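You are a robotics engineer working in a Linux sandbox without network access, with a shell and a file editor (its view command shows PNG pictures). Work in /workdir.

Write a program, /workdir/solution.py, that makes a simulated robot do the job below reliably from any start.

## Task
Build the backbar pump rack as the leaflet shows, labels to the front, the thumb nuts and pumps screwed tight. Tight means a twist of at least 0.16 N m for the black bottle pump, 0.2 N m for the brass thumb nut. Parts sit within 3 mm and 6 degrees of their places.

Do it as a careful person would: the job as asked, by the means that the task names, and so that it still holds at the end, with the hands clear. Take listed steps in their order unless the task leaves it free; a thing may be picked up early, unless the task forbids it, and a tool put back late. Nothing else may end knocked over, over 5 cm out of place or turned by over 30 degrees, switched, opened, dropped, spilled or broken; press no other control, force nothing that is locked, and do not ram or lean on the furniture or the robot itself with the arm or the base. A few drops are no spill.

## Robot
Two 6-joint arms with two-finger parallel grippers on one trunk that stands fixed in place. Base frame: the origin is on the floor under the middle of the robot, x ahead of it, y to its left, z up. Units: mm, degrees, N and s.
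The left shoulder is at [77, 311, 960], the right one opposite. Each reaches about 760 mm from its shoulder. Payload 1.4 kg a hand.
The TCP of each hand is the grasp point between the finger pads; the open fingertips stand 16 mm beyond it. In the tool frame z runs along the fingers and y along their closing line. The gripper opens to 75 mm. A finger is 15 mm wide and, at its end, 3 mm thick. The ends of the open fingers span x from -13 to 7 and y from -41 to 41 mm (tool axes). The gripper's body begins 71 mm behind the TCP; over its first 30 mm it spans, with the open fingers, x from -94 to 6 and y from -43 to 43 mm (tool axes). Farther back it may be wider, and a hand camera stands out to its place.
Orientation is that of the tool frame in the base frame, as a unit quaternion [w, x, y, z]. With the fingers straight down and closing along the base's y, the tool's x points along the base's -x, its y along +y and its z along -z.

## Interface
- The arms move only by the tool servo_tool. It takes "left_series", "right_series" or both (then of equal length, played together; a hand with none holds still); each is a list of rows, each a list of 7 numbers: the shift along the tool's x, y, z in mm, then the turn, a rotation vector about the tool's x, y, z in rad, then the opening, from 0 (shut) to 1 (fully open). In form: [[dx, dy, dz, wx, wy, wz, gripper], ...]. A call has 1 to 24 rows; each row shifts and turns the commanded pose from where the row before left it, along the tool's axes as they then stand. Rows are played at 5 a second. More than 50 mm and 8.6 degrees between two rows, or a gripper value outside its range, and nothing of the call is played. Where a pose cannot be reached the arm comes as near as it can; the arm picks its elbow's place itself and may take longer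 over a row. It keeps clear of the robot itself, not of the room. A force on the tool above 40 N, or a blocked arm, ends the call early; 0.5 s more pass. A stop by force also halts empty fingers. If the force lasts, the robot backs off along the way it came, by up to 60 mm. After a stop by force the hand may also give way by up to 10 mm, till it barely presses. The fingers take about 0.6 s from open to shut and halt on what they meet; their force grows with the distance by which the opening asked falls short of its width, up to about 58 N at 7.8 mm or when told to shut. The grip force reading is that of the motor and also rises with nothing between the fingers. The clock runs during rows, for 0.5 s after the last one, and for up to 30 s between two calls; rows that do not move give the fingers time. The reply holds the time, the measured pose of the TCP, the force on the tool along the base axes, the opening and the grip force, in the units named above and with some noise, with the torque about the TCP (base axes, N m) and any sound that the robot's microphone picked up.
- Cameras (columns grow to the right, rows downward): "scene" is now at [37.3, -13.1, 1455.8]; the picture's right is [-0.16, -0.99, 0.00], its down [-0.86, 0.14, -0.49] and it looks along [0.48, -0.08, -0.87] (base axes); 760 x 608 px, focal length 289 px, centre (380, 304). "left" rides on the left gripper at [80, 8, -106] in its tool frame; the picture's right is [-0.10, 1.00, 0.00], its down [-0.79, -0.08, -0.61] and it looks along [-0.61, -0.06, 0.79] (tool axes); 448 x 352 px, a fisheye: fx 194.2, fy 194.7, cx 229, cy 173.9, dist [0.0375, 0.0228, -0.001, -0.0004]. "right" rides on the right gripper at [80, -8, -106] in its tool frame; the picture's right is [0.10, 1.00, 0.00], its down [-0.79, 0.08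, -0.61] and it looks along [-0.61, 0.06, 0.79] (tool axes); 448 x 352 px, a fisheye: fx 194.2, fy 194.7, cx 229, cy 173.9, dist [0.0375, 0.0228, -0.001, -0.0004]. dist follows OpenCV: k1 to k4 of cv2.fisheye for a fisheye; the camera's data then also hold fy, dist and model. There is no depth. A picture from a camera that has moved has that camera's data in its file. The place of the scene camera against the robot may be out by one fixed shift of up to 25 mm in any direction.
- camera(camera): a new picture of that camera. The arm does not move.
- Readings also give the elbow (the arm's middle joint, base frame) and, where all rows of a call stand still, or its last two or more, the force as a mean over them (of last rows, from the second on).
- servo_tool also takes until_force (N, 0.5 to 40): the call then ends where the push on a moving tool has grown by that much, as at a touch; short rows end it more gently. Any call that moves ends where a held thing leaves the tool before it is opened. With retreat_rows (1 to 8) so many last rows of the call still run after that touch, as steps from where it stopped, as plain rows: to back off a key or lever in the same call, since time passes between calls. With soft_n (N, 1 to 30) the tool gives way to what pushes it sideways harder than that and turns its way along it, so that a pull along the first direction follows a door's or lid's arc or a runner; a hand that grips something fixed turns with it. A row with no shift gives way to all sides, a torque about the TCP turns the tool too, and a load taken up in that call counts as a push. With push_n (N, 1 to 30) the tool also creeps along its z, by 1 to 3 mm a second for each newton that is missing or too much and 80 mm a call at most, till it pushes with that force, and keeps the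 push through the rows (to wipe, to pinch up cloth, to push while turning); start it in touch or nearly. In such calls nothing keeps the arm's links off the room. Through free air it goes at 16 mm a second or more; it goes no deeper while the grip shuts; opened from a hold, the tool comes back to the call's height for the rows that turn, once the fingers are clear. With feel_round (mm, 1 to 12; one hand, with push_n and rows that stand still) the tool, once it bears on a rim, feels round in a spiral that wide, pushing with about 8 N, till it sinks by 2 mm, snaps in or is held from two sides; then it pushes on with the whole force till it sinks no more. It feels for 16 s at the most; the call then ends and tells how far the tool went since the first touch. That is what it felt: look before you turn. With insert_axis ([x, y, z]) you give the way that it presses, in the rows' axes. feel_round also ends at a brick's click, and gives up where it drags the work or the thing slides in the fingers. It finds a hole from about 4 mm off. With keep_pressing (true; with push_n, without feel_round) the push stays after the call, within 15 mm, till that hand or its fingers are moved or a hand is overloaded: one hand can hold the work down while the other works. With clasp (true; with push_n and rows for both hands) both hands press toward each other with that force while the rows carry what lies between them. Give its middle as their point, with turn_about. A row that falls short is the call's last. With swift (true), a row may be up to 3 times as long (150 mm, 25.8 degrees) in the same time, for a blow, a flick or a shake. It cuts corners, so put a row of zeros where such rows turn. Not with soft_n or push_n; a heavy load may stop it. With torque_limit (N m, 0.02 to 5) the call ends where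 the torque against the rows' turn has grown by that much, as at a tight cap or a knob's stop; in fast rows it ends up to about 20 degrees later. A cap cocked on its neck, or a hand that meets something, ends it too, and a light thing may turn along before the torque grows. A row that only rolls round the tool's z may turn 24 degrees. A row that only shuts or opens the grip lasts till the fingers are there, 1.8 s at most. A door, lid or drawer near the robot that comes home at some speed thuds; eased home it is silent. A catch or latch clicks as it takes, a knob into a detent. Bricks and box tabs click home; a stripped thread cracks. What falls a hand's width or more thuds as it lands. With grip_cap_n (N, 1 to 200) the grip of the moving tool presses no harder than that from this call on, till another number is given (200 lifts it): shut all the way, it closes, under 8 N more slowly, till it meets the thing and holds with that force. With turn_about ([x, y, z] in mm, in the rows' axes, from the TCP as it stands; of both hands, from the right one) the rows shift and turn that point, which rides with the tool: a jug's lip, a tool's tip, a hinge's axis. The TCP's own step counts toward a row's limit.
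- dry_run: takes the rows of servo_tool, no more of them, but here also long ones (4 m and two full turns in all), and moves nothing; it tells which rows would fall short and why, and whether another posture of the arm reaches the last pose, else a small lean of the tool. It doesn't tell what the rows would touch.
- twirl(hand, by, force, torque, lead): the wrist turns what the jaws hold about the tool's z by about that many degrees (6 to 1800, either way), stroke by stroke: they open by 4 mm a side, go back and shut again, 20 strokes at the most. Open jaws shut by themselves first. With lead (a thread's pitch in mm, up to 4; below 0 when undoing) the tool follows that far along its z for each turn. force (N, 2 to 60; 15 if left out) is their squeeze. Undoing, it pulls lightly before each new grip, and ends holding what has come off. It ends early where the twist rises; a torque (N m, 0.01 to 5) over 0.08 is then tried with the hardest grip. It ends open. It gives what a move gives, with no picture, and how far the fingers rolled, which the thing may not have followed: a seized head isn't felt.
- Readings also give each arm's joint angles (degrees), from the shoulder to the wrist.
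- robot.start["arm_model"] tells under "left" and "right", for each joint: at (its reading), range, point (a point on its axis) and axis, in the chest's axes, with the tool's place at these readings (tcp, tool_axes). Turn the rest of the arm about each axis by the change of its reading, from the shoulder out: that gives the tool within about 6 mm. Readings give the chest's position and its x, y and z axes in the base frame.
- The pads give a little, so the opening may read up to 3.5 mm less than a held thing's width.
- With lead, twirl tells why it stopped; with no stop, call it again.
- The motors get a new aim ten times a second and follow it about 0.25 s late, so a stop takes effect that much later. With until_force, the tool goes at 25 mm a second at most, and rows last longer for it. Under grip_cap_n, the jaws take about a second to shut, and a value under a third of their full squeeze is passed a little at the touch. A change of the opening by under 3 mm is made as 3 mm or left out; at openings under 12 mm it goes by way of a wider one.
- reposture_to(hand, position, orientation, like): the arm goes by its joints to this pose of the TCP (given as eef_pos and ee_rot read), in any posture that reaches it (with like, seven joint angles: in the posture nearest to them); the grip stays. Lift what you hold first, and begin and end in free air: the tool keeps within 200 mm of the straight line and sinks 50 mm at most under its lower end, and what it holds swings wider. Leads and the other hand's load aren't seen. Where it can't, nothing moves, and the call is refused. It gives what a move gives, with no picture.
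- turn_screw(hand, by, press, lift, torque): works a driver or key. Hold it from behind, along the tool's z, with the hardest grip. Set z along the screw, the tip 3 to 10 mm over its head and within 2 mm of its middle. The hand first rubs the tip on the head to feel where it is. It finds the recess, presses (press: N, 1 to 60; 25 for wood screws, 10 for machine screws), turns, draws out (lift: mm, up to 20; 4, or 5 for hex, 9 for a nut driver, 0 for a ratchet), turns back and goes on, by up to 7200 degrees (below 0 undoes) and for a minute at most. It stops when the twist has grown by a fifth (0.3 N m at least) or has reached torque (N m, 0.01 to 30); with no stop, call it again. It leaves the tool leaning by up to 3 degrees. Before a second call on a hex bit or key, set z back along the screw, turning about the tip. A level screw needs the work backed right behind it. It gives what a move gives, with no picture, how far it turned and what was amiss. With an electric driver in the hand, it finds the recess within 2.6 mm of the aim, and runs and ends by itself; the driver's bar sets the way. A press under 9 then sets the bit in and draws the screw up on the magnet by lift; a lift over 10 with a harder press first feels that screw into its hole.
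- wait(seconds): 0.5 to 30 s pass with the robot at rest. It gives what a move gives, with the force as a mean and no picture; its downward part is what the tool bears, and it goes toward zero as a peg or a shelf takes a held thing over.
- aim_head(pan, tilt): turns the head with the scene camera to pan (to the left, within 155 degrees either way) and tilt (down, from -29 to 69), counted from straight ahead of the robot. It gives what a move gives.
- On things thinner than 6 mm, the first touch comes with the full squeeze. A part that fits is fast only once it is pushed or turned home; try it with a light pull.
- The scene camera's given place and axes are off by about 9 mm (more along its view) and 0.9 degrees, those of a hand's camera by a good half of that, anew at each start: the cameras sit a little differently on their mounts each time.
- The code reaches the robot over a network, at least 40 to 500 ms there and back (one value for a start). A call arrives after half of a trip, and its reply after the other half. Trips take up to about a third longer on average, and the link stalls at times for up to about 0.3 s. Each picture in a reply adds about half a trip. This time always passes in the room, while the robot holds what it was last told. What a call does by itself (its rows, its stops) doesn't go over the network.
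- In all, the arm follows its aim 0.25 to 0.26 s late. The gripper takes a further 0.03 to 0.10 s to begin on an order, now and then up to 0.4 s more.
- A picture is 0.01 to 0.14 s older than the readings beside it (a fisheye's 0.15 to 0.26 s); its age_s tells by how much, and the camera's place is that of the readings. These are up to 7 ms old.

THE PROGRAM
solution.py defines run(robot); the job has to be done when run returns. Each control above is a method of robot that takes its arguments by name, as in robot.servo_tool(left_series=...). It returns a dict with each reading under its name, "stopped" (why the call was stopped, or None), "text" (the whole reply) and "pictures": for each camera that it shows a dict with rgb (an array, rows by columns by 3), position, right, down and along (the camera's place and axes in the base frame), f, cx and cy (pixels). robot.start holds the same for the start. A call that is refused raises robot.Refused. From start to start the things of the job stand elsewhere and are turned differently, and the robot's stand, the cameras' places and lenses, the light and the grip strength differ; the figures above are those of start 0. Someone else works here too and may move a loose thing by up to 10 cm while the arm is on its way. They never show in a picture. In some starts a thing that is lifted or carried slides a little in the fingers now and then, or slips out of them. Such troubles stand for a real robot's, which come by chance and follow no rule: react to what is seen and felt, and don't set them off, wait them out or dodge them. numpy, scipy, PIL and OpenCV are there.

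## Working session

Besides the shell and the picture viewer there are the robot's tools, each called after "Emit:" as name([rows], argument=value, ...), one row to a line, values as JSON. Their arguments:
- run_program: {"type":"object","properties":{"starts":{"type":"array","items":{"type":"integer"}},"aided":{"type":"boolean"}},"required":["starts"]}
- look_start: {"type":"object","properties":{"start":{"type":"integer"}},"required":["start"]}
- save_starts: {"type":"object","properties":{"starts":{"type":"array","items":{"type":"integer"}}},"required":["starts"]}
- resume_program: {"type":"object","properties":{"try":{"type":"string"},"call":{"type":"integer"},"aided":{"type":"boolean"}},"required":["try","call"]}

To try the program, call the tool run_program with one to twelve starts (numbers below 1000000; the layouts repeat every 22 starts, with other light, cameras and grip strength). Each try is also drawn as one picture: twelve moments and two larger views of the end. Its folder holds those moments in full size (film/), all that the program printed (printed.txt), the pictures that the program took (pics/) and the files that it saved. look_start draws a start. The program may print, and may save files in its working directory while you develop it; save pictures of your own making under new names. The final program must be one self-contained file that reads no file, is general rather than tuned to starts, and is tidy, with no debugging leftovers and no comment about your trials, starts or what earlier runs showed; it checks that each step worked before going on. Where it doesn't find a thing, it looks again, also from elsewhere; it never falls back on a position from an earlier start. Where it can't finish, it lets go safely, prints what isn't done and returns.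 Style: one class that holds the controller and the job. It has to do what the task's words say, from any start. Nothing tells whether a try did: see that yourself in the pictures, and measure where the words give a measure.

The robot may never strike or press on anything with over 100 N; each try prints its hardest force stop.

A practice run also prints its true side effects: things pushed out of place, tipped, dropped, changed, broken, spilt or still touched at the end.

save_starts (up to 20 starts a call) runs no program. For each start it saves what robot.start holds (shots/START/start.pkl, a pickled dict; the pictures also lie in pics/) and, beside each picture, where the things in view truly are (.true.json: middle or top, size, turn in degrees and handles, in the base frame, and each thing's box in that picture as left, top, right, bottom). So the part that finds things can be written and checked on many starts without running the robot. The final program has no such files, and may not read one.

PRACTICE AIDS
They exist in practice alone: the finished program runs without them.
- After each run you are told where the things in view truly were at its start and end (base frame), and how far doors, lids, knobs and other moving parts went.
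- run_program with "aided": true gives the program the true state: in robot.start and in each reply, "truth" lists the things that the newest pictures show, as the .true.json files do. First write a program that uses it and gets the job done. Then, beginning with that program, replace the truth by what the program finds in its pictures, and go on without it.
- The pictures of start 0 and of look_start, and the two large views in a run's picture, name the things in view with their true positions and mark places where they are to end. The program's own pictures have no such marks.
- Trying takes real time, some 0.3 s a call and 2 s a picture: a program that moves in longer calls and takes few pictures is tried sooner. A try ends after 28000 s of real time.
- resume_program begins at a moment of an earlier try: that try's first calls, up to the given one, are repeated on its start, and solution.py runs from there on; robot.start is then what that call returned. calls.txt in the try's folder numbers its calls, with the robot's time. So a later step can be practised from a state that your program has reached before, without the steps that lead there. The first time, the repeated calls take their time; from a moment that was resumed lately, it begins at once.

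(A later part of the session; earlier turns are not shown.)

```bash
cd /workdir && ls && wc -l src/* && cat build.sh
```

```text
__pycache__
build.sh
mk.sh
old
pics
runs
shots
solution.py
src
start0
tools
v
   190 src/10_geometry.py
   160 src/20_camera.py
   251 src/30_shapes.py
   205 src/40_fitting.py
   129 src/42_fallen.py
   152 src/45_grips.py
   364 src/50_control.py
   119 src/60_survey.py
   458 src/70_handling.py
    85 src/72_relays.py
    98 src/75_recovery.py
   129 src/80_job.py
  2340 total
#!/bin/bash
# build.sh            -> final solution.py ;  build.sh exp.py -> dev version with job(d)
cd /workdir
if [ $# -eq 0 ]; then cat src/*.py > solution.py; else cat src/*.py tools/devmix.py "$@" > solution.py; fi
cat src/*.py > tools/lib.py
python3 -m py_compile solution.py
```

```bash
cd /workdir && cat src/00* src/10_geometry.py src/20_camera.py src/30_shapes.py
```

```text
"""Builds the backbar pump rack with two soft arms.

The arms are calibrated from their own cameras, every part is located by fitting
its shape to the pictures, and every step is looked at again before the next.
Lengths are in mm and angles in degrees.
"""
import collections
import contextlib
import copy
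import functools
import itertools

import cv2
import numpy as np
from scipy import ndimage, sparse
from scipy.spatial import ConvexHull
from scipy.spatial.transform import Rotation

# ------------------------------------------------------------------ poses

X, Y, Z = np.eye(3)


def unit(v):
    v = np.asarray(v, float)
    return v / (np.linalg.norm(v, axis=-1, keepdims=True) + 1e-12)


def wrap(angle, period=360):
    return (angle + period / 2) % period - period / 2


def grid(*axes):
    return np.array(list(itertools.product(*map(np.atleast_1d, axes))), float)


def shift(x=0.0, y=0.0, z=0.0):
    x, y, z = np.broadcast_arrays(x, y, z)
    pose = np.tile(np.eye(4), x.shape + (1, 1))
    pose[..., 0, 3], pose[..., 1, 3], pose[..., 2, 3] = x, y, z
    return pose


def turn(axis, angle):
    """Pose turned about the axis 0, 1 or 2; angle may be an array."""
    angle = np.radians(angle)
    pose = np.tile(np.eye(4), np.shape(angle) + (1, 1))
    i, j = (axis + 1) % 3, (axis + 2) % 3
    pose[..., i, i] = pose[..., j, j] = np.cos(angle)
    pose[..., j, i], pose[..., i, j] = np.sin(angle), -np.sin(angle)
    return pose


def flat_pose(x, y, z, yaw=0.0):
    return shift(x, y, z) @ turn(2, yaw)


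def inverse(pose):
    return np.linalg.inv(pose)


def apply(pose, points):
    return np.asarray(points, float) @ np.swapaxes(pose[..., :3, :3], -1, -2) + (
        pose[..., None, :3, 3] if np.ndim(points) > 1 else pose[..., :3, 3])


def from_twist(twist):
    pose = shift(*twist[:3])
    pose[:3, :3] = Rotation.from_rotvec(twist[3:], degrees=True).as_matrix()
    return pose


def to_twist(pose):
    return np.r_[pose[:3, 3], Rotation.from_matrix(pose[:3, :3]).as_rotvec(degrees=True)]


def yaw_of(pose):
    return np.degrees(np.arctan2(pose[1, 0], pose[0, 0]))


def lean_of(pose):
    return np.degrees(np.arccos(np.clip(pose[2, 2], -1, 1)))


def upright(pose):
    return pose[..., 2, 2] > 0.9


def between(start, end, step, swing):
    """Poses along the straight way from start to end, without start."""
    twist = to_twist(inverse(start) @ end)
    count = int(np.ceil(max(np.linalg.norm(twist[:3]) / step, np.linalg.norm(twist[3:]) / swing, 1e-6)))
    return np.array([start @ from_twist(twist * (i + 1) / count) for i in range(count)])


def pointing(azimuth, tilt):
    """Tool with a level closing line, its fingers tilted from straight down toward azimuth."""
    return turn(2, azimuth) @ turn(1, 180 - np.asarray(tilt, float))


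# ------------------------------------------------------------------ arms

SIDE = {"left": 1, "right": -1}
JOINT_MIN = np.array([-148.0, -88, 2, -88, 2, -118])
JOINT_MAX = np.array([66.0, 118, 175, 88, 178, 118])  # the first keeps the arm off the robot's chest
UPPER_ARM, FOREARM, WRIST, FLANGE = 264.0, (245.0, 60.0), 74.0, (166.3, -44.0)
FRICTION = np.array([(-0.27, -1.0, -0.75, -0.5, -0.5, -0.4),  # how far a joint trails its command, going back
                     (0.27, 0.78, 0.3, 0.55, 0.5, 0.42)])  # and forth
SCATTER = np.array([0.08, 0.14, 0.3, 0.17, 0.13, 0.13])  # how far from its aim it comes to rest
RUN_UP = np.array([0.4, 0.9, 0.9, 0.9, 0.9, 0.9])  # the way that it needs to end one move like another
OPEN = 75.0
BACKLASH = np.array([0.13, 0.06, 0.03, 0.03, 0.08, 0.05])
FLEX = np.array([0.0, 0.045, 0.1, 0.4, 0.5, 0.3])  # degrees per N m
ERROR_SPREAD = np.r_[0.8, 0.4, 0.5, 2, 2, 3.5,  # the joints' zeros
                     0.6, 0.6, 0.6, 0.35, 0.35, 0.35,  # the camera's seat
                     7, 4, 4, 0.3, 0.6, 0.1]  # the shoulder's seat


def shoulder(hand):
    return np.array([60.0, 300.0 * SIDE[hand], 960.0])


def links(hand, joints):
    """Frames of the six joints and of the tool."""
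    side, q = SIDE[hand], np.moveaxis(np.asarray(joints, float), -1, 0)
    steps = (shift(*shoulder(hand)) @ turn(2, -side * q[0]),
             shift(20) @ turn(1, q[1]),
             shift(z=UPPER_ARM) @ turn(1, q[2] - 90),
             shift(FOREARM[0], 0, FOREARM[1]) @ turn(1, q[3]),
             shift(WRIST) @ turn(2, side * (q[4] - 90)),
             turn(0, -side * q[5]),
             shift(FLANGE[0], 0, FLANGE[1]) @ turn(1, 90))
    return list(itertools.accumulate(steps, np.matmul))


def forward(hand, joints):
    return links(hand, joints)[-1]


def solve_arm(hand, pose):
    """Joint angles for tool poses, and what is to spare of reach and joint ranges."""
    side, fore = SIDE[hand], np.hypot(*FOREARM)
    wrist = pose[..., :3, 3] - FLANGE[0] * pose[..., :3, 2] + FLANGE[1] * pose[..., :3, 0] - shoulder(hand)
    azimuth = np.degrees(np.arctan2(wrist[..., 1], wrist[..., 0]))
    local = turn(2, -azimuth) @ pose
    pitch = wrap(np.degrees(np.arctan2(-local[..., 2, 2], local[..., 0, 2])) - 90) + 90
    yaw = np.degrees(np.arcsin(np.clip(local[..., 1, 2], -1, 1)))
    out = np.hypot(wrist[..., 0], wrist[..., 1]) - 20 - WRIST * np.cos(np.radians(pitch))
    up = wrist[..., 2] + WRIST * np.sin(np.radians(pitch))
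    span = np.hypot(out, up)

    def corner(a, b, c):
        return np.degrees(np.arccos(np.clip((a * a + b * b - c * c) / (2 * a * b), -1, 1)))

    lift = np.degrees(np.arctan2(out, up)) - corner(UPPER_ARM, span, fore)
    elbow = 180 - corner(UPPER_ARM, fore, span) + np.degrees(np.arctan2(FOREARM[1], FOREARM[0]))
    rest = turn(2, -yaw) @ turn(1, -pitch) @ local
    roll = -side * np.degrees(np.arctan2(rest[..., 2, 1], rest[..., 1, 1]))
    joints = np.stack([-side * azimuth, lift, elbow, pitch - lift - elbow + 90, 90 + side * yaw, roll], -1)
    in_range = np.minimum(joints - JOINT_MIN, JOINT_MAX - joints).min(-1)
    return joints, np.minimum(UPPER_ARM + fore - span, 2 * in_range)


def jacobian(hand, joints, point):
    """Shift of a point that rides with the tool, and the tool's turn, per degree of each joint."""
    side, frames = SIDE[hand], links(hand, joints)
    axes = np.array([f[:3, :3] @ a for f, a in zip(frames, (-side * Z, Y, Y, Y, side * Z, -side * X))])
    arms = point - np.array([f[:3, 3] for f in frames[:6]])
    return np.r_[np.radians(np.cross(axes, arms).T), axes.T]


def best_steps(slope, miss):
    """The steps of those joints that, for all their scatter, should leave least of a miss."""
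    options = []
    for chosen in itertools.product((0, 1), repeat=6):
        used = slope * chosen
        steps = np.linalg.solve(used.T @ used + 0.03 * np.eye(6), used.T @ miss)
        options.append((miss @ (miss - used @ steps) + np.sum((0.6 * SCATTER * used) ** 2) + 0.02 * sum(chosen), steps))
    return min(options, key=lambda option: option[0])[1]


def sag(hand, joints):
    """How far the links bend under their own weight, joint by joint."""
    frames = links(hand, joints)
    masses = ((1.15, frames[2][:3, 3], 2), (0.9, frames[3][:3, 3], 3), (0.9, apply(frames[6], [-40, 0, -120]), 6))
    torque = sum(-9.81e-3 * kg * np.degrees(jacobian(hand, joints, at)[2]) * (np.arange(6) < carried_by)
                 for kg, at, carried_by in masses)
    return FLEX * torque


# ------------------------------------------------------------------ cameras

class View:
    """A picture with its lens and the pose of its camera."""

    def __init__(self, picture, hand=None):
        self.rgb, self.hand = np.ascontiguousarray(picture["rgb"], np.uint8), hand
        self.focal = np.array([picture["f"], picture.get("fy", picture["f"])])
        self.centre = np.array([picture["cx"], picture["cy"]])
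        self.fisheye = picture.get("dist")
        left, _, right = np.linalg.svd(np.array([picture["right"], picture["down"], picture["along"]], float).T)
        self.pose = shift(*picture["position"])
        self.pose[:3, :3] = left @ right
        self.joints = self.opening = self.mount = None

    @property
    def blind(self):
        """The solids of the camera's own gripper."""
        if self.mount is None:
            return np.zeros((0, 10, 4))
        return Part("gripper", gripper_shape(round(self.opening)), self.pose @ inverse(self.mount)).planes(1.2)

    def tint(self, gains):
        self.rgb = np.rint(self.rgb * gains).clip(0, 255).astype(np.uint8)

    def _stretch(self, angle):
        return 1 + sum(k * angle ** (2 * i + 2) for i, k in enumerate(self.fisheye))

    def lens(self, points):
        """Pixels of points given in the camera's frame."""
        if self.fisheye is None:
            scale = 1 / np.maximum(points[..., 2], 1e-3)
        else:
            radius = np.hypot(points[..., 0], points[..., 1]) + 1e-9
            angle = np.arctan2(radius, points[..., 2])
            scale = angle * self._stretch(np.minimum(angle, 1.6)) / radius
        return points[..., :2] * scale[..., None] * self.focal + self.centre

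    def project(self, points):
        return self.lens((np.asarray(points, float) - self.pose[:3, 3]) @ self.pose[:3, :3])

    def bearings(self, pixels):
        """Unit rays through pixels, in the camera's frame."""
        plane = (np.asarray(pixels, float) - self.centre) / self.focal
        radius = np.linalg.norm(plane, axis=-1, keepdims=True) + 1e-9
        angle = np.arctan(radius)
        if self.fisheye is not None:
            for _ in range(10):
                angle = radius / self._stretch(angle)
        return np.concatenate([plane * np.sin(angle) / radius, np.cos(angle)], -1)

    def on_level(self, pixels, height):
        rays = self.bearings(pixels) @ self.pose[:3, :3].T
        return self.pose[:3, 3] + rays * (height - self.pose[2, 3]) / np.minimum(rays[..., 2:], -1e-3)

    def inside(self, pixels, border=3):
        height, width = self.rgb.shape[:2]
        ok = np.all((pixels >= border) & (pixels <= [width - 1 - border, height - 1 - border]), -1)
        if self.fisheye is not None:
            ok &= np.linalg.norm(pixels - self.centre, axis=-1) < LENS_CIRCLE - border
        return ok

    def open_sight(self, known=()):
        """1 where the picture shows the room, 0 where it shows known parts, the camera's own gripper or nothing."""
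        height, width = self.rgb.shape[:2]
        pixels = np.stack(np.meshgrid(np.arange(2, width, 4), np.arange(2, height, 4)), -1).reshape(-1, 2)
        clear = self.inside(pixels) & ~hidden(apply(self.pose, 500 * self.bearings(pixels)), self.pose[:3, 3], self.blind)
        clear = cv2.resize(clear.reshape(height // 4, -1).astype(np.float32), (width, height), interpolation=cv2.INTER_NEAREST)
        for part in known:
            for points in part.shape.wires:
                local = apply(inverse(self.pose) @ part.pose, points)
                if local[:, 2].min() > 0:
                    cv2.fillConvexPoly(clear, cv2.convexHull(np.rint(self.lens(local).clip(-2000, 2000)).astype(np.int32)), 0)
        return clear


LENS_CIRCLE = 226


def find_features(view, mask):
    sift = cv2.SIFT_create(1200, contrastThreshold=0.015, enable_precise_upscale=True)
    points, codes = sift.detectAndCompute(cv2.cvtColor(view.rgb, cv2.COLOR_RGB2GRAY), mask.astype(np.uint8))
    if codes is None:
        return np.zeros((0, 2)), np.zeros((0, 128), np.float32)
    pixels = np.array([p.pt for p in points])
    first = np.unique(pixels.round(2), axis=0, return_index=True)[1]
    return pixels[first], np.sqrt(codes[first] / codes[first].sum(1, keepdims=True))


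def match_features(first, second):
    """Index pairs of features that are each other's clear best."""
    if min(len(first), len(second)) < 2:
        return np.zeros((0, 2), int)
    gap = np.sqrt(np.maximum(2 - 2 * first @ second.T, 0))
    best, two = gap.argmin(1), np.partition(gap, 1, axis=1)
    clear = (two[:, 0] < 0.78 * two[:, 1]) & (gap.argmin(0)[best] == np.arange(len(best)))
    return np.c_[np.flatnonzero(clear), best[clear]]


def landmarks(views, pixels, matches, tolerance):
    """Chains matches into points in space; gives the points and rows of view, point, pixel."""
    first = np.r_[0, np.cumsum([len(p) for p in pixels])]
    owner = np.repeat(np.arange(len(views)), np.diff(first))
    rays = np.concatenate([v.bearings(p) @ v.pose[:3, :3].T for v, p in zip(views, pixels)])
    eyes = np.array([v.pose[:3, 3] for v in views])[owner]
    a, b = np.concatenate([m + first[[i, j]] for (i, j), m in matches.items()]).T
    meet = np.abs(np.sum(unit(np.cross(eyes[b] - eyes[a], rays[a])) * rays[b], 1)) < tolerance
    graph = sparse.coo_matrix((np.ones(meet.sum()), (a[meet], b[meet])), (len(rays),) * 2)
    count, chain = sparse.csgraph.connected_components(graph, directed=False)
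    across = np.eye(3) - rays[:, :, None] * rays[:, None]
    normal, pull = np.tile(1e-9 * np.eye(3), (count, 1, 1)), np.zeros((count, 3, 1))
    np.add.at(normal, chain, across)
    np.add.at(pull, chain, across @ eyes[:, :, None])
    points = np.linalg.solve(normal, pull)[..., 0]
    depth = np.sum((points[chain] - eyes) * rays, 1)
    miss = np.linalg.norm(np.cross(points[chain] - eyes, rays), axis=1)
    size = np.bincount(chain)
    good = size >= 3
    good &= np.bincount(np.unique(np.c_[chain, owner], axis=0)[:, 0]) == size
    good[chain[(depth < 60) | (depth > 8000) | (miss > 1.2 * tolerance * depth)]] = False
    used = good[chain]
    return points[good], owner[used], (np.cumsum(good) - 1)[chain[used]], np.concatenate(pixels)[used]


def reduce_bundle(views, points, seen_in, seen_point, seen_at):
    """Normal equations for steps of the cameras, and a function that lets the points follow them."""
    poses = np.array([v.pose for v in views])[seen_in]
    local = np.einsum("nji,nj->ni", poses[:, :3, :3], points[seen_point] - poses[:, :3, 3])
    nudged = local[:, None] + np.r_[np.zeros((1, 3)), 0.01 * np.eye(3)]
    pixels = np.zeros((len(local), 4, 2))
    for i, view in enumerate(views):
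        pixels[seen_in == i] = view.lens(nudged[seen_in == i])
    miss = seen_at - pixels[:, 0]
    error = np.linalg.norm(miss, axis=1)
    weight = 1 / (0.35 * np.hypot(1, error / max(0.4, 2 * np.median(error))))
    slope = (pixels[:, 1:] - pixels[:, :1]).transpose(0, 2, 1) / 0.01 * weight[:, None, None]
    miss = (miss * weight[:, None]).ravel()

    def blocks(values, column, columns):
        size = (2 * len(values), values.shape[2] * columns)
        return sparse.bsr_matrix((values, column, np.arange(len(values) + 1)), size).tocsr()

    by_camera = blocks(np.concatenate([-slope, np.radians(np.cross(slope, local[:, None]))], 2), seen_in, len(views))
    slope = slope @ poses[:, :3, :3].transpose(0, 2, 1)
    by_point = blocks(slope, seen_point, len(points))
    own = np.zeros((len(points), 3, 3))
    np.add.at(own, seen_point, slope.transpose(0, 2, 1) @ slope)
    own += 1e-5 * np.trace(own, axis1=1, axis2=2)[:, None, None] * np.eye(3)
    own = sparse.bsr_matrix((np.linalg.inv(own), np.arange(len(points)), np.arange(len(points) + 1))).tocsr()
    mixed, pull = by_camera.T @ by_point, by_point.T @ miss

    def follow(step):
        move = (own @ (pull - mixed.T @ step)).reshape(-1, 3)
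        limit = 0.4 * np.linalg.norm(points - poses[:, :3, 3].mean(0), axis=1, keepdims=True)
        return points + move * np.minimum(1, limit / (np.linalg.norm(move, axis=1, keepdims=True) + 1e-9))

    normal = (by_camera.T @ by_camera - mixed @ own @ mixed.T).toarray()
    return normal, by_camera.T @ miss - mixed @ (own @ pull), follow, np.median(error)


# ------------------------------------------------------------------ shapes

PRINTED = -1e-6  # in place of a radius: the edge of something printed on its first face


class Shape:
    """Convex solids for hiding and bumping, and samples along the edges for fitting.

    A sample is a point, its edge's direction, the two faces that meet there and the edge's radius.
    """

    def __init__(self, colour=None):
        self.colour, self.samples, self.wires = colour, np.zeros((0, 13)), []
        self.trim = None  # a piece of another colour
        self.printed = None  # points on what is printed on its front, and plain points beside them
        self.solids, self.bounds, self.skin = np.zeros((0, 10, 4)), np.zeros((0, 2, 3)), np.zeros((0, 3))

    @staticmethod
    def count(length):
        return int(np.ceil(1.3 * np.sqrt(length)))

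    def solid(self, corners):
        corners = np.array(corners, float)
        planes = np.unique(ConvexHull(corners).equations.round(4) * [1, 1, 1, -1] + 0.0, axis=0)
        self.solids = np.r_[self.solids, np.resize(planes, (1, 10, 4))]
        self.bounds = np.r_[self.bounds, [[corners.min(0), corners.max(0)]]]
        touches = np.abs(corners @ planes[:, :3].T - planes[:, 3]) < 0.1
        lines = [np.linspace(corners[a], corners[b], 2 + int(np.linalg.norm(corners[a] - corners[b]) / 8))[1:-1]
                 for a, b in np.argwhere(np.triu(touches.astype(int) @ touches.T, 1) >= 2)]
        self.wires.append(np.concatenate([corners] + lines))
        self.skin = np.concatenate(self.wires)
        return self

    def block(self, *spans):
        return self.solid(list(itertools.product(*spans)))

    def prism(self, x, y, zs, radius):
        ring = apply(turn(2, np.arange(8) * 45.0 + 22.5), 1.04 * radius * X)
        return self.solid(np.r_[ring + [x, y, zs[0]], ring + [x, y, zs[1]]])

    def edge(self, points, direction, face, other, radius=0.0):
        columns = np.broadcast_arrays(points, direction, face, other)
        self.samples = np.r_[self.samples, np.c_[np.hstack(columns), np.full(len(points), radius)]]
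        return self

    def line(self, start, end, face, other, radius=0.0):
        start, end = np.asarray(start, float), np.asarray(end, float)
        count = self.count(np.linalg.norm(end - start))
        points = start + (np.arange(count)[:, None] + 0.5) / count * (end - start)
        return self.edge(points, unit(end - start), face, other, radius)

    def outline(self, *spans, radius=0.0, corner=0.0, sense=1, axes=(0, 1, 2), ends=(0, 1)):
        """Edges of a box; radius rounds them all, corner the upright ones; sense -1 makes it a recess."""
        spans = np.array(spans, float)
        for axis in axes:
            i, j = (axis + 1) % 3, (axis + 2) % 3
            rounding, short = (max(radius, corner), radius) if axis == 2 else (radius, max(radius, corner))
            for a, b in itertools.product((0, 1), repeat=2):
                if axis == 2 or (a if i == 2 else b) in ends:
                    faces = np.eye(3)[[i, j]] * [[2 * a - 1], [2 * b - 1]]
                    middle = spans[[i, j], [a, b]] @ np.abs(faces) - rounding * faces.sum(0)
                    start, end = middle + np.outer(spans[axis] + [short, -short], np.eye(3)[axis])
                    self.line(start, end, *(faces * [sense, sense, 1]), rounding)
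        return self

    def box(self, *spans, **rounding):
        return self.block(*spans).outline(*spans, **rounding)

    def recess(self, xs, ys, top):
        return self.outline(xs, ys, (top, top), sense=-1, axes=(0, 1), ends=(1,))

    def rim(self, x, y, z, radius, face=1, sense=1):
        out = apply(turn(2, np.linspace(0, 360, 2 * self.count(6 * radius), endpoint=False)), X)
        return self.edge([x, y, z] + radius * out, np.cross(Z, out), face * Z, sense * out)

    def rod(self, x, y, zs, radius, rims=(0, 1)):
        for way in (1, -1):
            self.line(*[[x, y, z] for z in zs[::way]], 0 * Z, 0 * Z, radius)
        for end in rims:
            self.rim(x, y, zs[end], radius, 2 * end - 1)
        return self.prism(x, y, zs, radius)


class Part:
    """A thing with a shape and a pose."""

    def __init__(self, name, shape, pose):
        self.name, self.shape, self.pose = name, shape, pose

    def planes(self, grown=0.0):
        planes = self.shape.solids.copy()
        planes[..., :3] = planes[..., :3] @ self.pose[:3, :3].T
        planes[..., 3] += planes[..., :3] @ self.pose[:3, 3] + grown
        return planes


def about(middle, size):
    return middle - size / 2, middle + size / 2


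# The parts' frames lie under their middles, with the axes of the rack when they are in place:
# x to the back, y to the left, z up.
COLOURS = ("purple", "orange", "green")
PITCH, POST_Y = 72.0, 123.0
POCKET_X, PAN_X, SLOT_X = 42.3, -23.0, -66.3
BASE_TOP, BLOCK_TOP, RAIL_TOP, POST_TOP, STUD_TOP = 6.9, 28.2, 18.8, 108.1, 122.0
NECK_TOP, PLATE, TUBE, COLLAR_SEAT = 122.6, 4.6, 96.0, 109.4
STAND_TOP, STAND_PITCH, REST_TOP, HOLDER_FLOOR = 103.0, 75.0, 14.0, 5.0
LEAFLET_LEAN, TABLE_SKIN = 30.0, 4.2


def rack_shape():
    shape = Shape("grey").box((-75, 75), (-135, 135), (0, BASE_TOP))
    shape.box(about(POCKET_X, 60.4), about(0, 208.2), (BASE_TOP, BLOCK_TOP))
    shape.box(about(SLOT_X + 0.2, 16.2), about(0, 207.8), (BASE_TOP, RAIL_TOP))
    for y in (-PITCH, 0, PITCH):
        shape.recess(about(POCKET_X, 49.5), about(y, 49.5), BLOCK_TOP)
        shape.recess(about(SLOT_X, 6.4), about(y, 51.3), RAIL_TOP)
    for side in (-1, 1):
        shape.rod(POCKET_X, side * POST_Y, (BASE_TOP, POST_TOP), 7, rims=(1,))
        shape.rod(POCKET_X, side * POST_Y, (POST_TOP, STUD_TOP), 2.3, rims=(1,))
        for x, y in ((28.6, 85), (-28.6, 85), (0, 104.1)):
            shape.prism(PAN_X + x, side * y, (BASE_TOP, 15.7), 2.5)
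    return shape


def bottle_shape(colour):
    shape = Shape(colour).box(about(0, 46.4), about(0, 46.4), (0, 96.9), radius=3.5)
    for side in (-1, 1):
        corners = [(side * 23.4, y, z) for y, z in ((-18, 33.5), (18, 33.5), (18, 83.8), (-18, 83.8))]
        for start, end, inward in zip(corners, corners[1:] + corners[:1], (Z, -Y, -Z, Y)):
            shape.line(start, end, side * X, inward, PRINTED)
    shape.printed = grid(-23.2, (-15, -5, 5, 15), (38, 44, 79)), grid(-23.2, (-15, -5, 5, 15), (14, 20, 26))
    return shape.rod(0, 0, (99.3, NECK_TOP), 11.3, rims=(1,)).rim(0, 0, NECK_TOP, 9.6, sense=-1)


def tag_shape(colour):
    shape = Shape(colour).box(about(0, 4.6), about(0, 49.6), (0, 36))
    shape.printed = [grid(-2.3, np.arange(-18, 19, 1.5), heights) for heights in ((23, 24.5, 26), (16.3, 32.5, 33))]
    return shape


def keeper_shape():
    shape = Shape("grey").box(about(0, 40), about(0, 270), (0, PLATE))
    for y, radius in ((-POST_Y, 3.4), (-PITCH, 13.2), (0, 13.2), (PITCH, 13.2), (POST_Y, 3.4)):
        shape.rim(0, y, PLATE, radius, sense=-1)
    return shape


def pump_shape():
    shape = Shape("black").rod(0, 0, (0, 17.8), 16).rod(0, 0, (19.5, 24.2), 9, rims=(1,))
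    shape.rod(0, 0, (24.2, 33.4), 4.5, rims=()).rod(0, 0, (33.4, 42), 11.3)
    shape.trim = Shape("white").rod(0, 0, (-TUBE, -24), 2.3, rims=()).rod(0, 0, (-10, 0), 6.1, rims=())
    return shape.box((-27.7, -11), about(0, 7.6), (35.3, 41.6), radius=1).prism(0, 0, (-TUBE, 0), 2)


def pan_shape():
    shape = Shape("black").outline(about(0, 48.6), about(0, 199), (0, 15.6), radius=1, corner=3)
    for side in (-1, 1):
        shape.block(about(side * 23, 2.6), about(0, 199), (0, 15.6))
        shape.block(about(0, 48.6), about(side * 98.2, 2.6), (0, 15.6))
    return shape.block(about(0, 46), about(0, 196), (0, 2))


def grate_shape():
    shape = Shape("grey").outline(about(0, 39.8), about(0, 187.6), (10.1, 10.1), axes=(0, 1), ends=(1,))
    return shape.block(about(0, 39.8), about(0, 187.6), (0, 10.1)).rod(0, 0, (10.1, 24.7), 6.2)


def stand_shape():
    shape = Shape("wood").box(about(0, 226), about(0, 46), (STAND_TOP - 5, STAND_TOP))
    for side in (-1, 1):
        shape.block(about(side * 109, 8), about(0, 46), (0, STAND_TOP - 5))
    return shape.block(about(0, 226), about(0, 46), (0, 6))


def leaflet_shape():
    shape, tip = Shape("white").outline((0, 0), about(0, 421), (3, 306), axes=(1, 2)), turn(1, LEAFLET_LEAN)
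    shape.samples[:, :12] = (shape.samples[:, :12].reshape(-1, 3) @ tip[:3, :3].T).reshape(-1, 12)
    return shape.solid([(x, y, z) for x, z in ((0, 0), (153, 265), (160, 265), (160, 0)) for y in (-210, 210)])


SHAPES = {"rack": rack_shape(), "keeper": keeper_shape(), "pump": pump_shape(), "pan": pan_shape(),
          "grate": grate_shape(), "stand": stand_shape(), "leaflet": leaflet_shape(),
          "nut": Shape("brass").rod(0, 0, (5, 13), 12.9).rod(0, 0, (0, 5), 7, rims=(0,)).rim(0, 0, 13, 3.05, sense=-1),
          "holder": Shape("wood").box(about(0, 32), about(0, 224), (0, 16)),
          "deck": Shape().block((-95, 153), about(0, 886), (825, 862)),
          "rest": Shape("wood").block((-23, 23), (-107, -93), (0, REST_TOP)).block((-23, 23), (93, 107), (0, REST_TOP)),
          **{f"{colour} bottle": bottle_shape(colour) for colour in COLOURS},
          **{f"{colour} tag": tag_shape(colour) for colour in COLOURS}}
TABLE = Part("table", Shape().block((-260, 380), about(0, 900), (-40, TABLE_SKIN)), np.eye(4))


@functools.lru_cache(maxsize=200)
def gripper_shape(opening, margin=0.0):
    """Fingers, body, wrist and camera in the tool's frame; all but the fingers are grown by margin."""
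    shape = Shape("black")
    sections = ((16, -4, 7, 2.5), (-12, -26, 7.5, 7), (-68, -78, 8, 29))  # z, least and most x, thickness
    for side in (-1, 1):
        for pair in (sections[:2], sections[1:]):
            shape.solid([(x, side * (opening / 2 + y), z) for z, *xs, thick in pair for x in xs for y in (0, thick)])
    grown = np.array([-margin, margin])
    shape.block(*(np.array([(-94, 6), (-46, 46), (-100, -65)]) + grown))
    shape.block(*(np.array([(-75, -13), (-31, 31), (-220, -100)]) + grown))
    if margin:
        shape.block(*(np.array([(-13, 78), (-14, 14), (-130, -116)]) + grown))
        cube = list(itertools.product(*(np.array([(-12, 12), (-20, 20), (-12, 12)]) + grown)))
        shape.solid(apply(shift(87, 0, -116) @ turn(1, -37.6), cube))
    return shape


def finger_outline():
    """The silhouette of the open fingers and the wrist, as the hand's own camera sees it."""
    shape = Shape("black")
    outer = np.array([(7.15, 39.6, 14), (7.35, 44.2, -12.75), (8, 58.8, -49.7)])
    inner = np.array([(-4.85, 37.1, 13), (-16.5, 37.3, 0.95), (-51.6, 39.35, -40)])
    for side in (-1, 1):
        for corners, facing in ((outer, side), (inner, -side)):
            for start, end in zip(corners, corners[1:]):
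                shape.line(start * [1, side, 1], end * [1, side, 1], X, facing * Y)
        shape.line((7.15, side * 37.5, 13.8), (7.15, side * 38.5, 13.8), X, Z)
        shape.line(*[(-43.1, 0, z) for z in (-95, -125)[::side]], 0 * Z, 0 * Z, 28.2)
    return shape


def depth_in(points, planes):
    """The least distance of points from solids; it is negative inside one."""
    if not len(points) or not len(planes):
        return np.inf
    flat = planes.transpose(1, 0, 2).reshape(-1, 4).astype(np.float32)
    return float((flat[:, :3] @ points.T.astype(np.float32) - flat[:, 3:]).reshape(10, -1).max(0).min())


def clearance(moving, poses, obstacles, enough=25.0, floor=True):
    """For each pose of the tool, the gap between parts that ride with it and the table or the obstacles."""
    skin = np.concatenate([apply(p.pose, p.shape.skin) for p in moving])
    planes = np.concatenate([p.planes() for p in moving])
    others = np.concatenate([apply(p.pose, p.shape.skin) for p in obstacles])
    solids = np.concatenate([p.planes() for p in obstacles])
    middle = np.concatenate([apply(p.pose, p.shape.bounds.mean(1)) for p in obstacles])
    half = np.concatenate([np.ptp(p.shape.bounds, axis=1) / 2 @ np.abs(p.pose[:3, :3]).T for p in obstacles]) + enough
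    low, high, gaps = skin.min(0) - enough, skin.max(0) + enough, []
    for pose in poses:
        points, local = apply(pose, skin), apply(inverse(pose), others)
        near = np.all((middle + half > points.min(0)) & (middle - half < points.max(0)), 1)
        top = (middle + half)[near, 2].max(initial=0)
        gaps.append(min(enough, points[:, 2].min() if floor else enough, depth_in(points[points[:, 2] < top], solids[near]),
                        depth_in(local[np.all((local > low) & (local < high), 1)], planes)))
    return np.array(gaps)

cat: 'src/00*': No such file or directory
```

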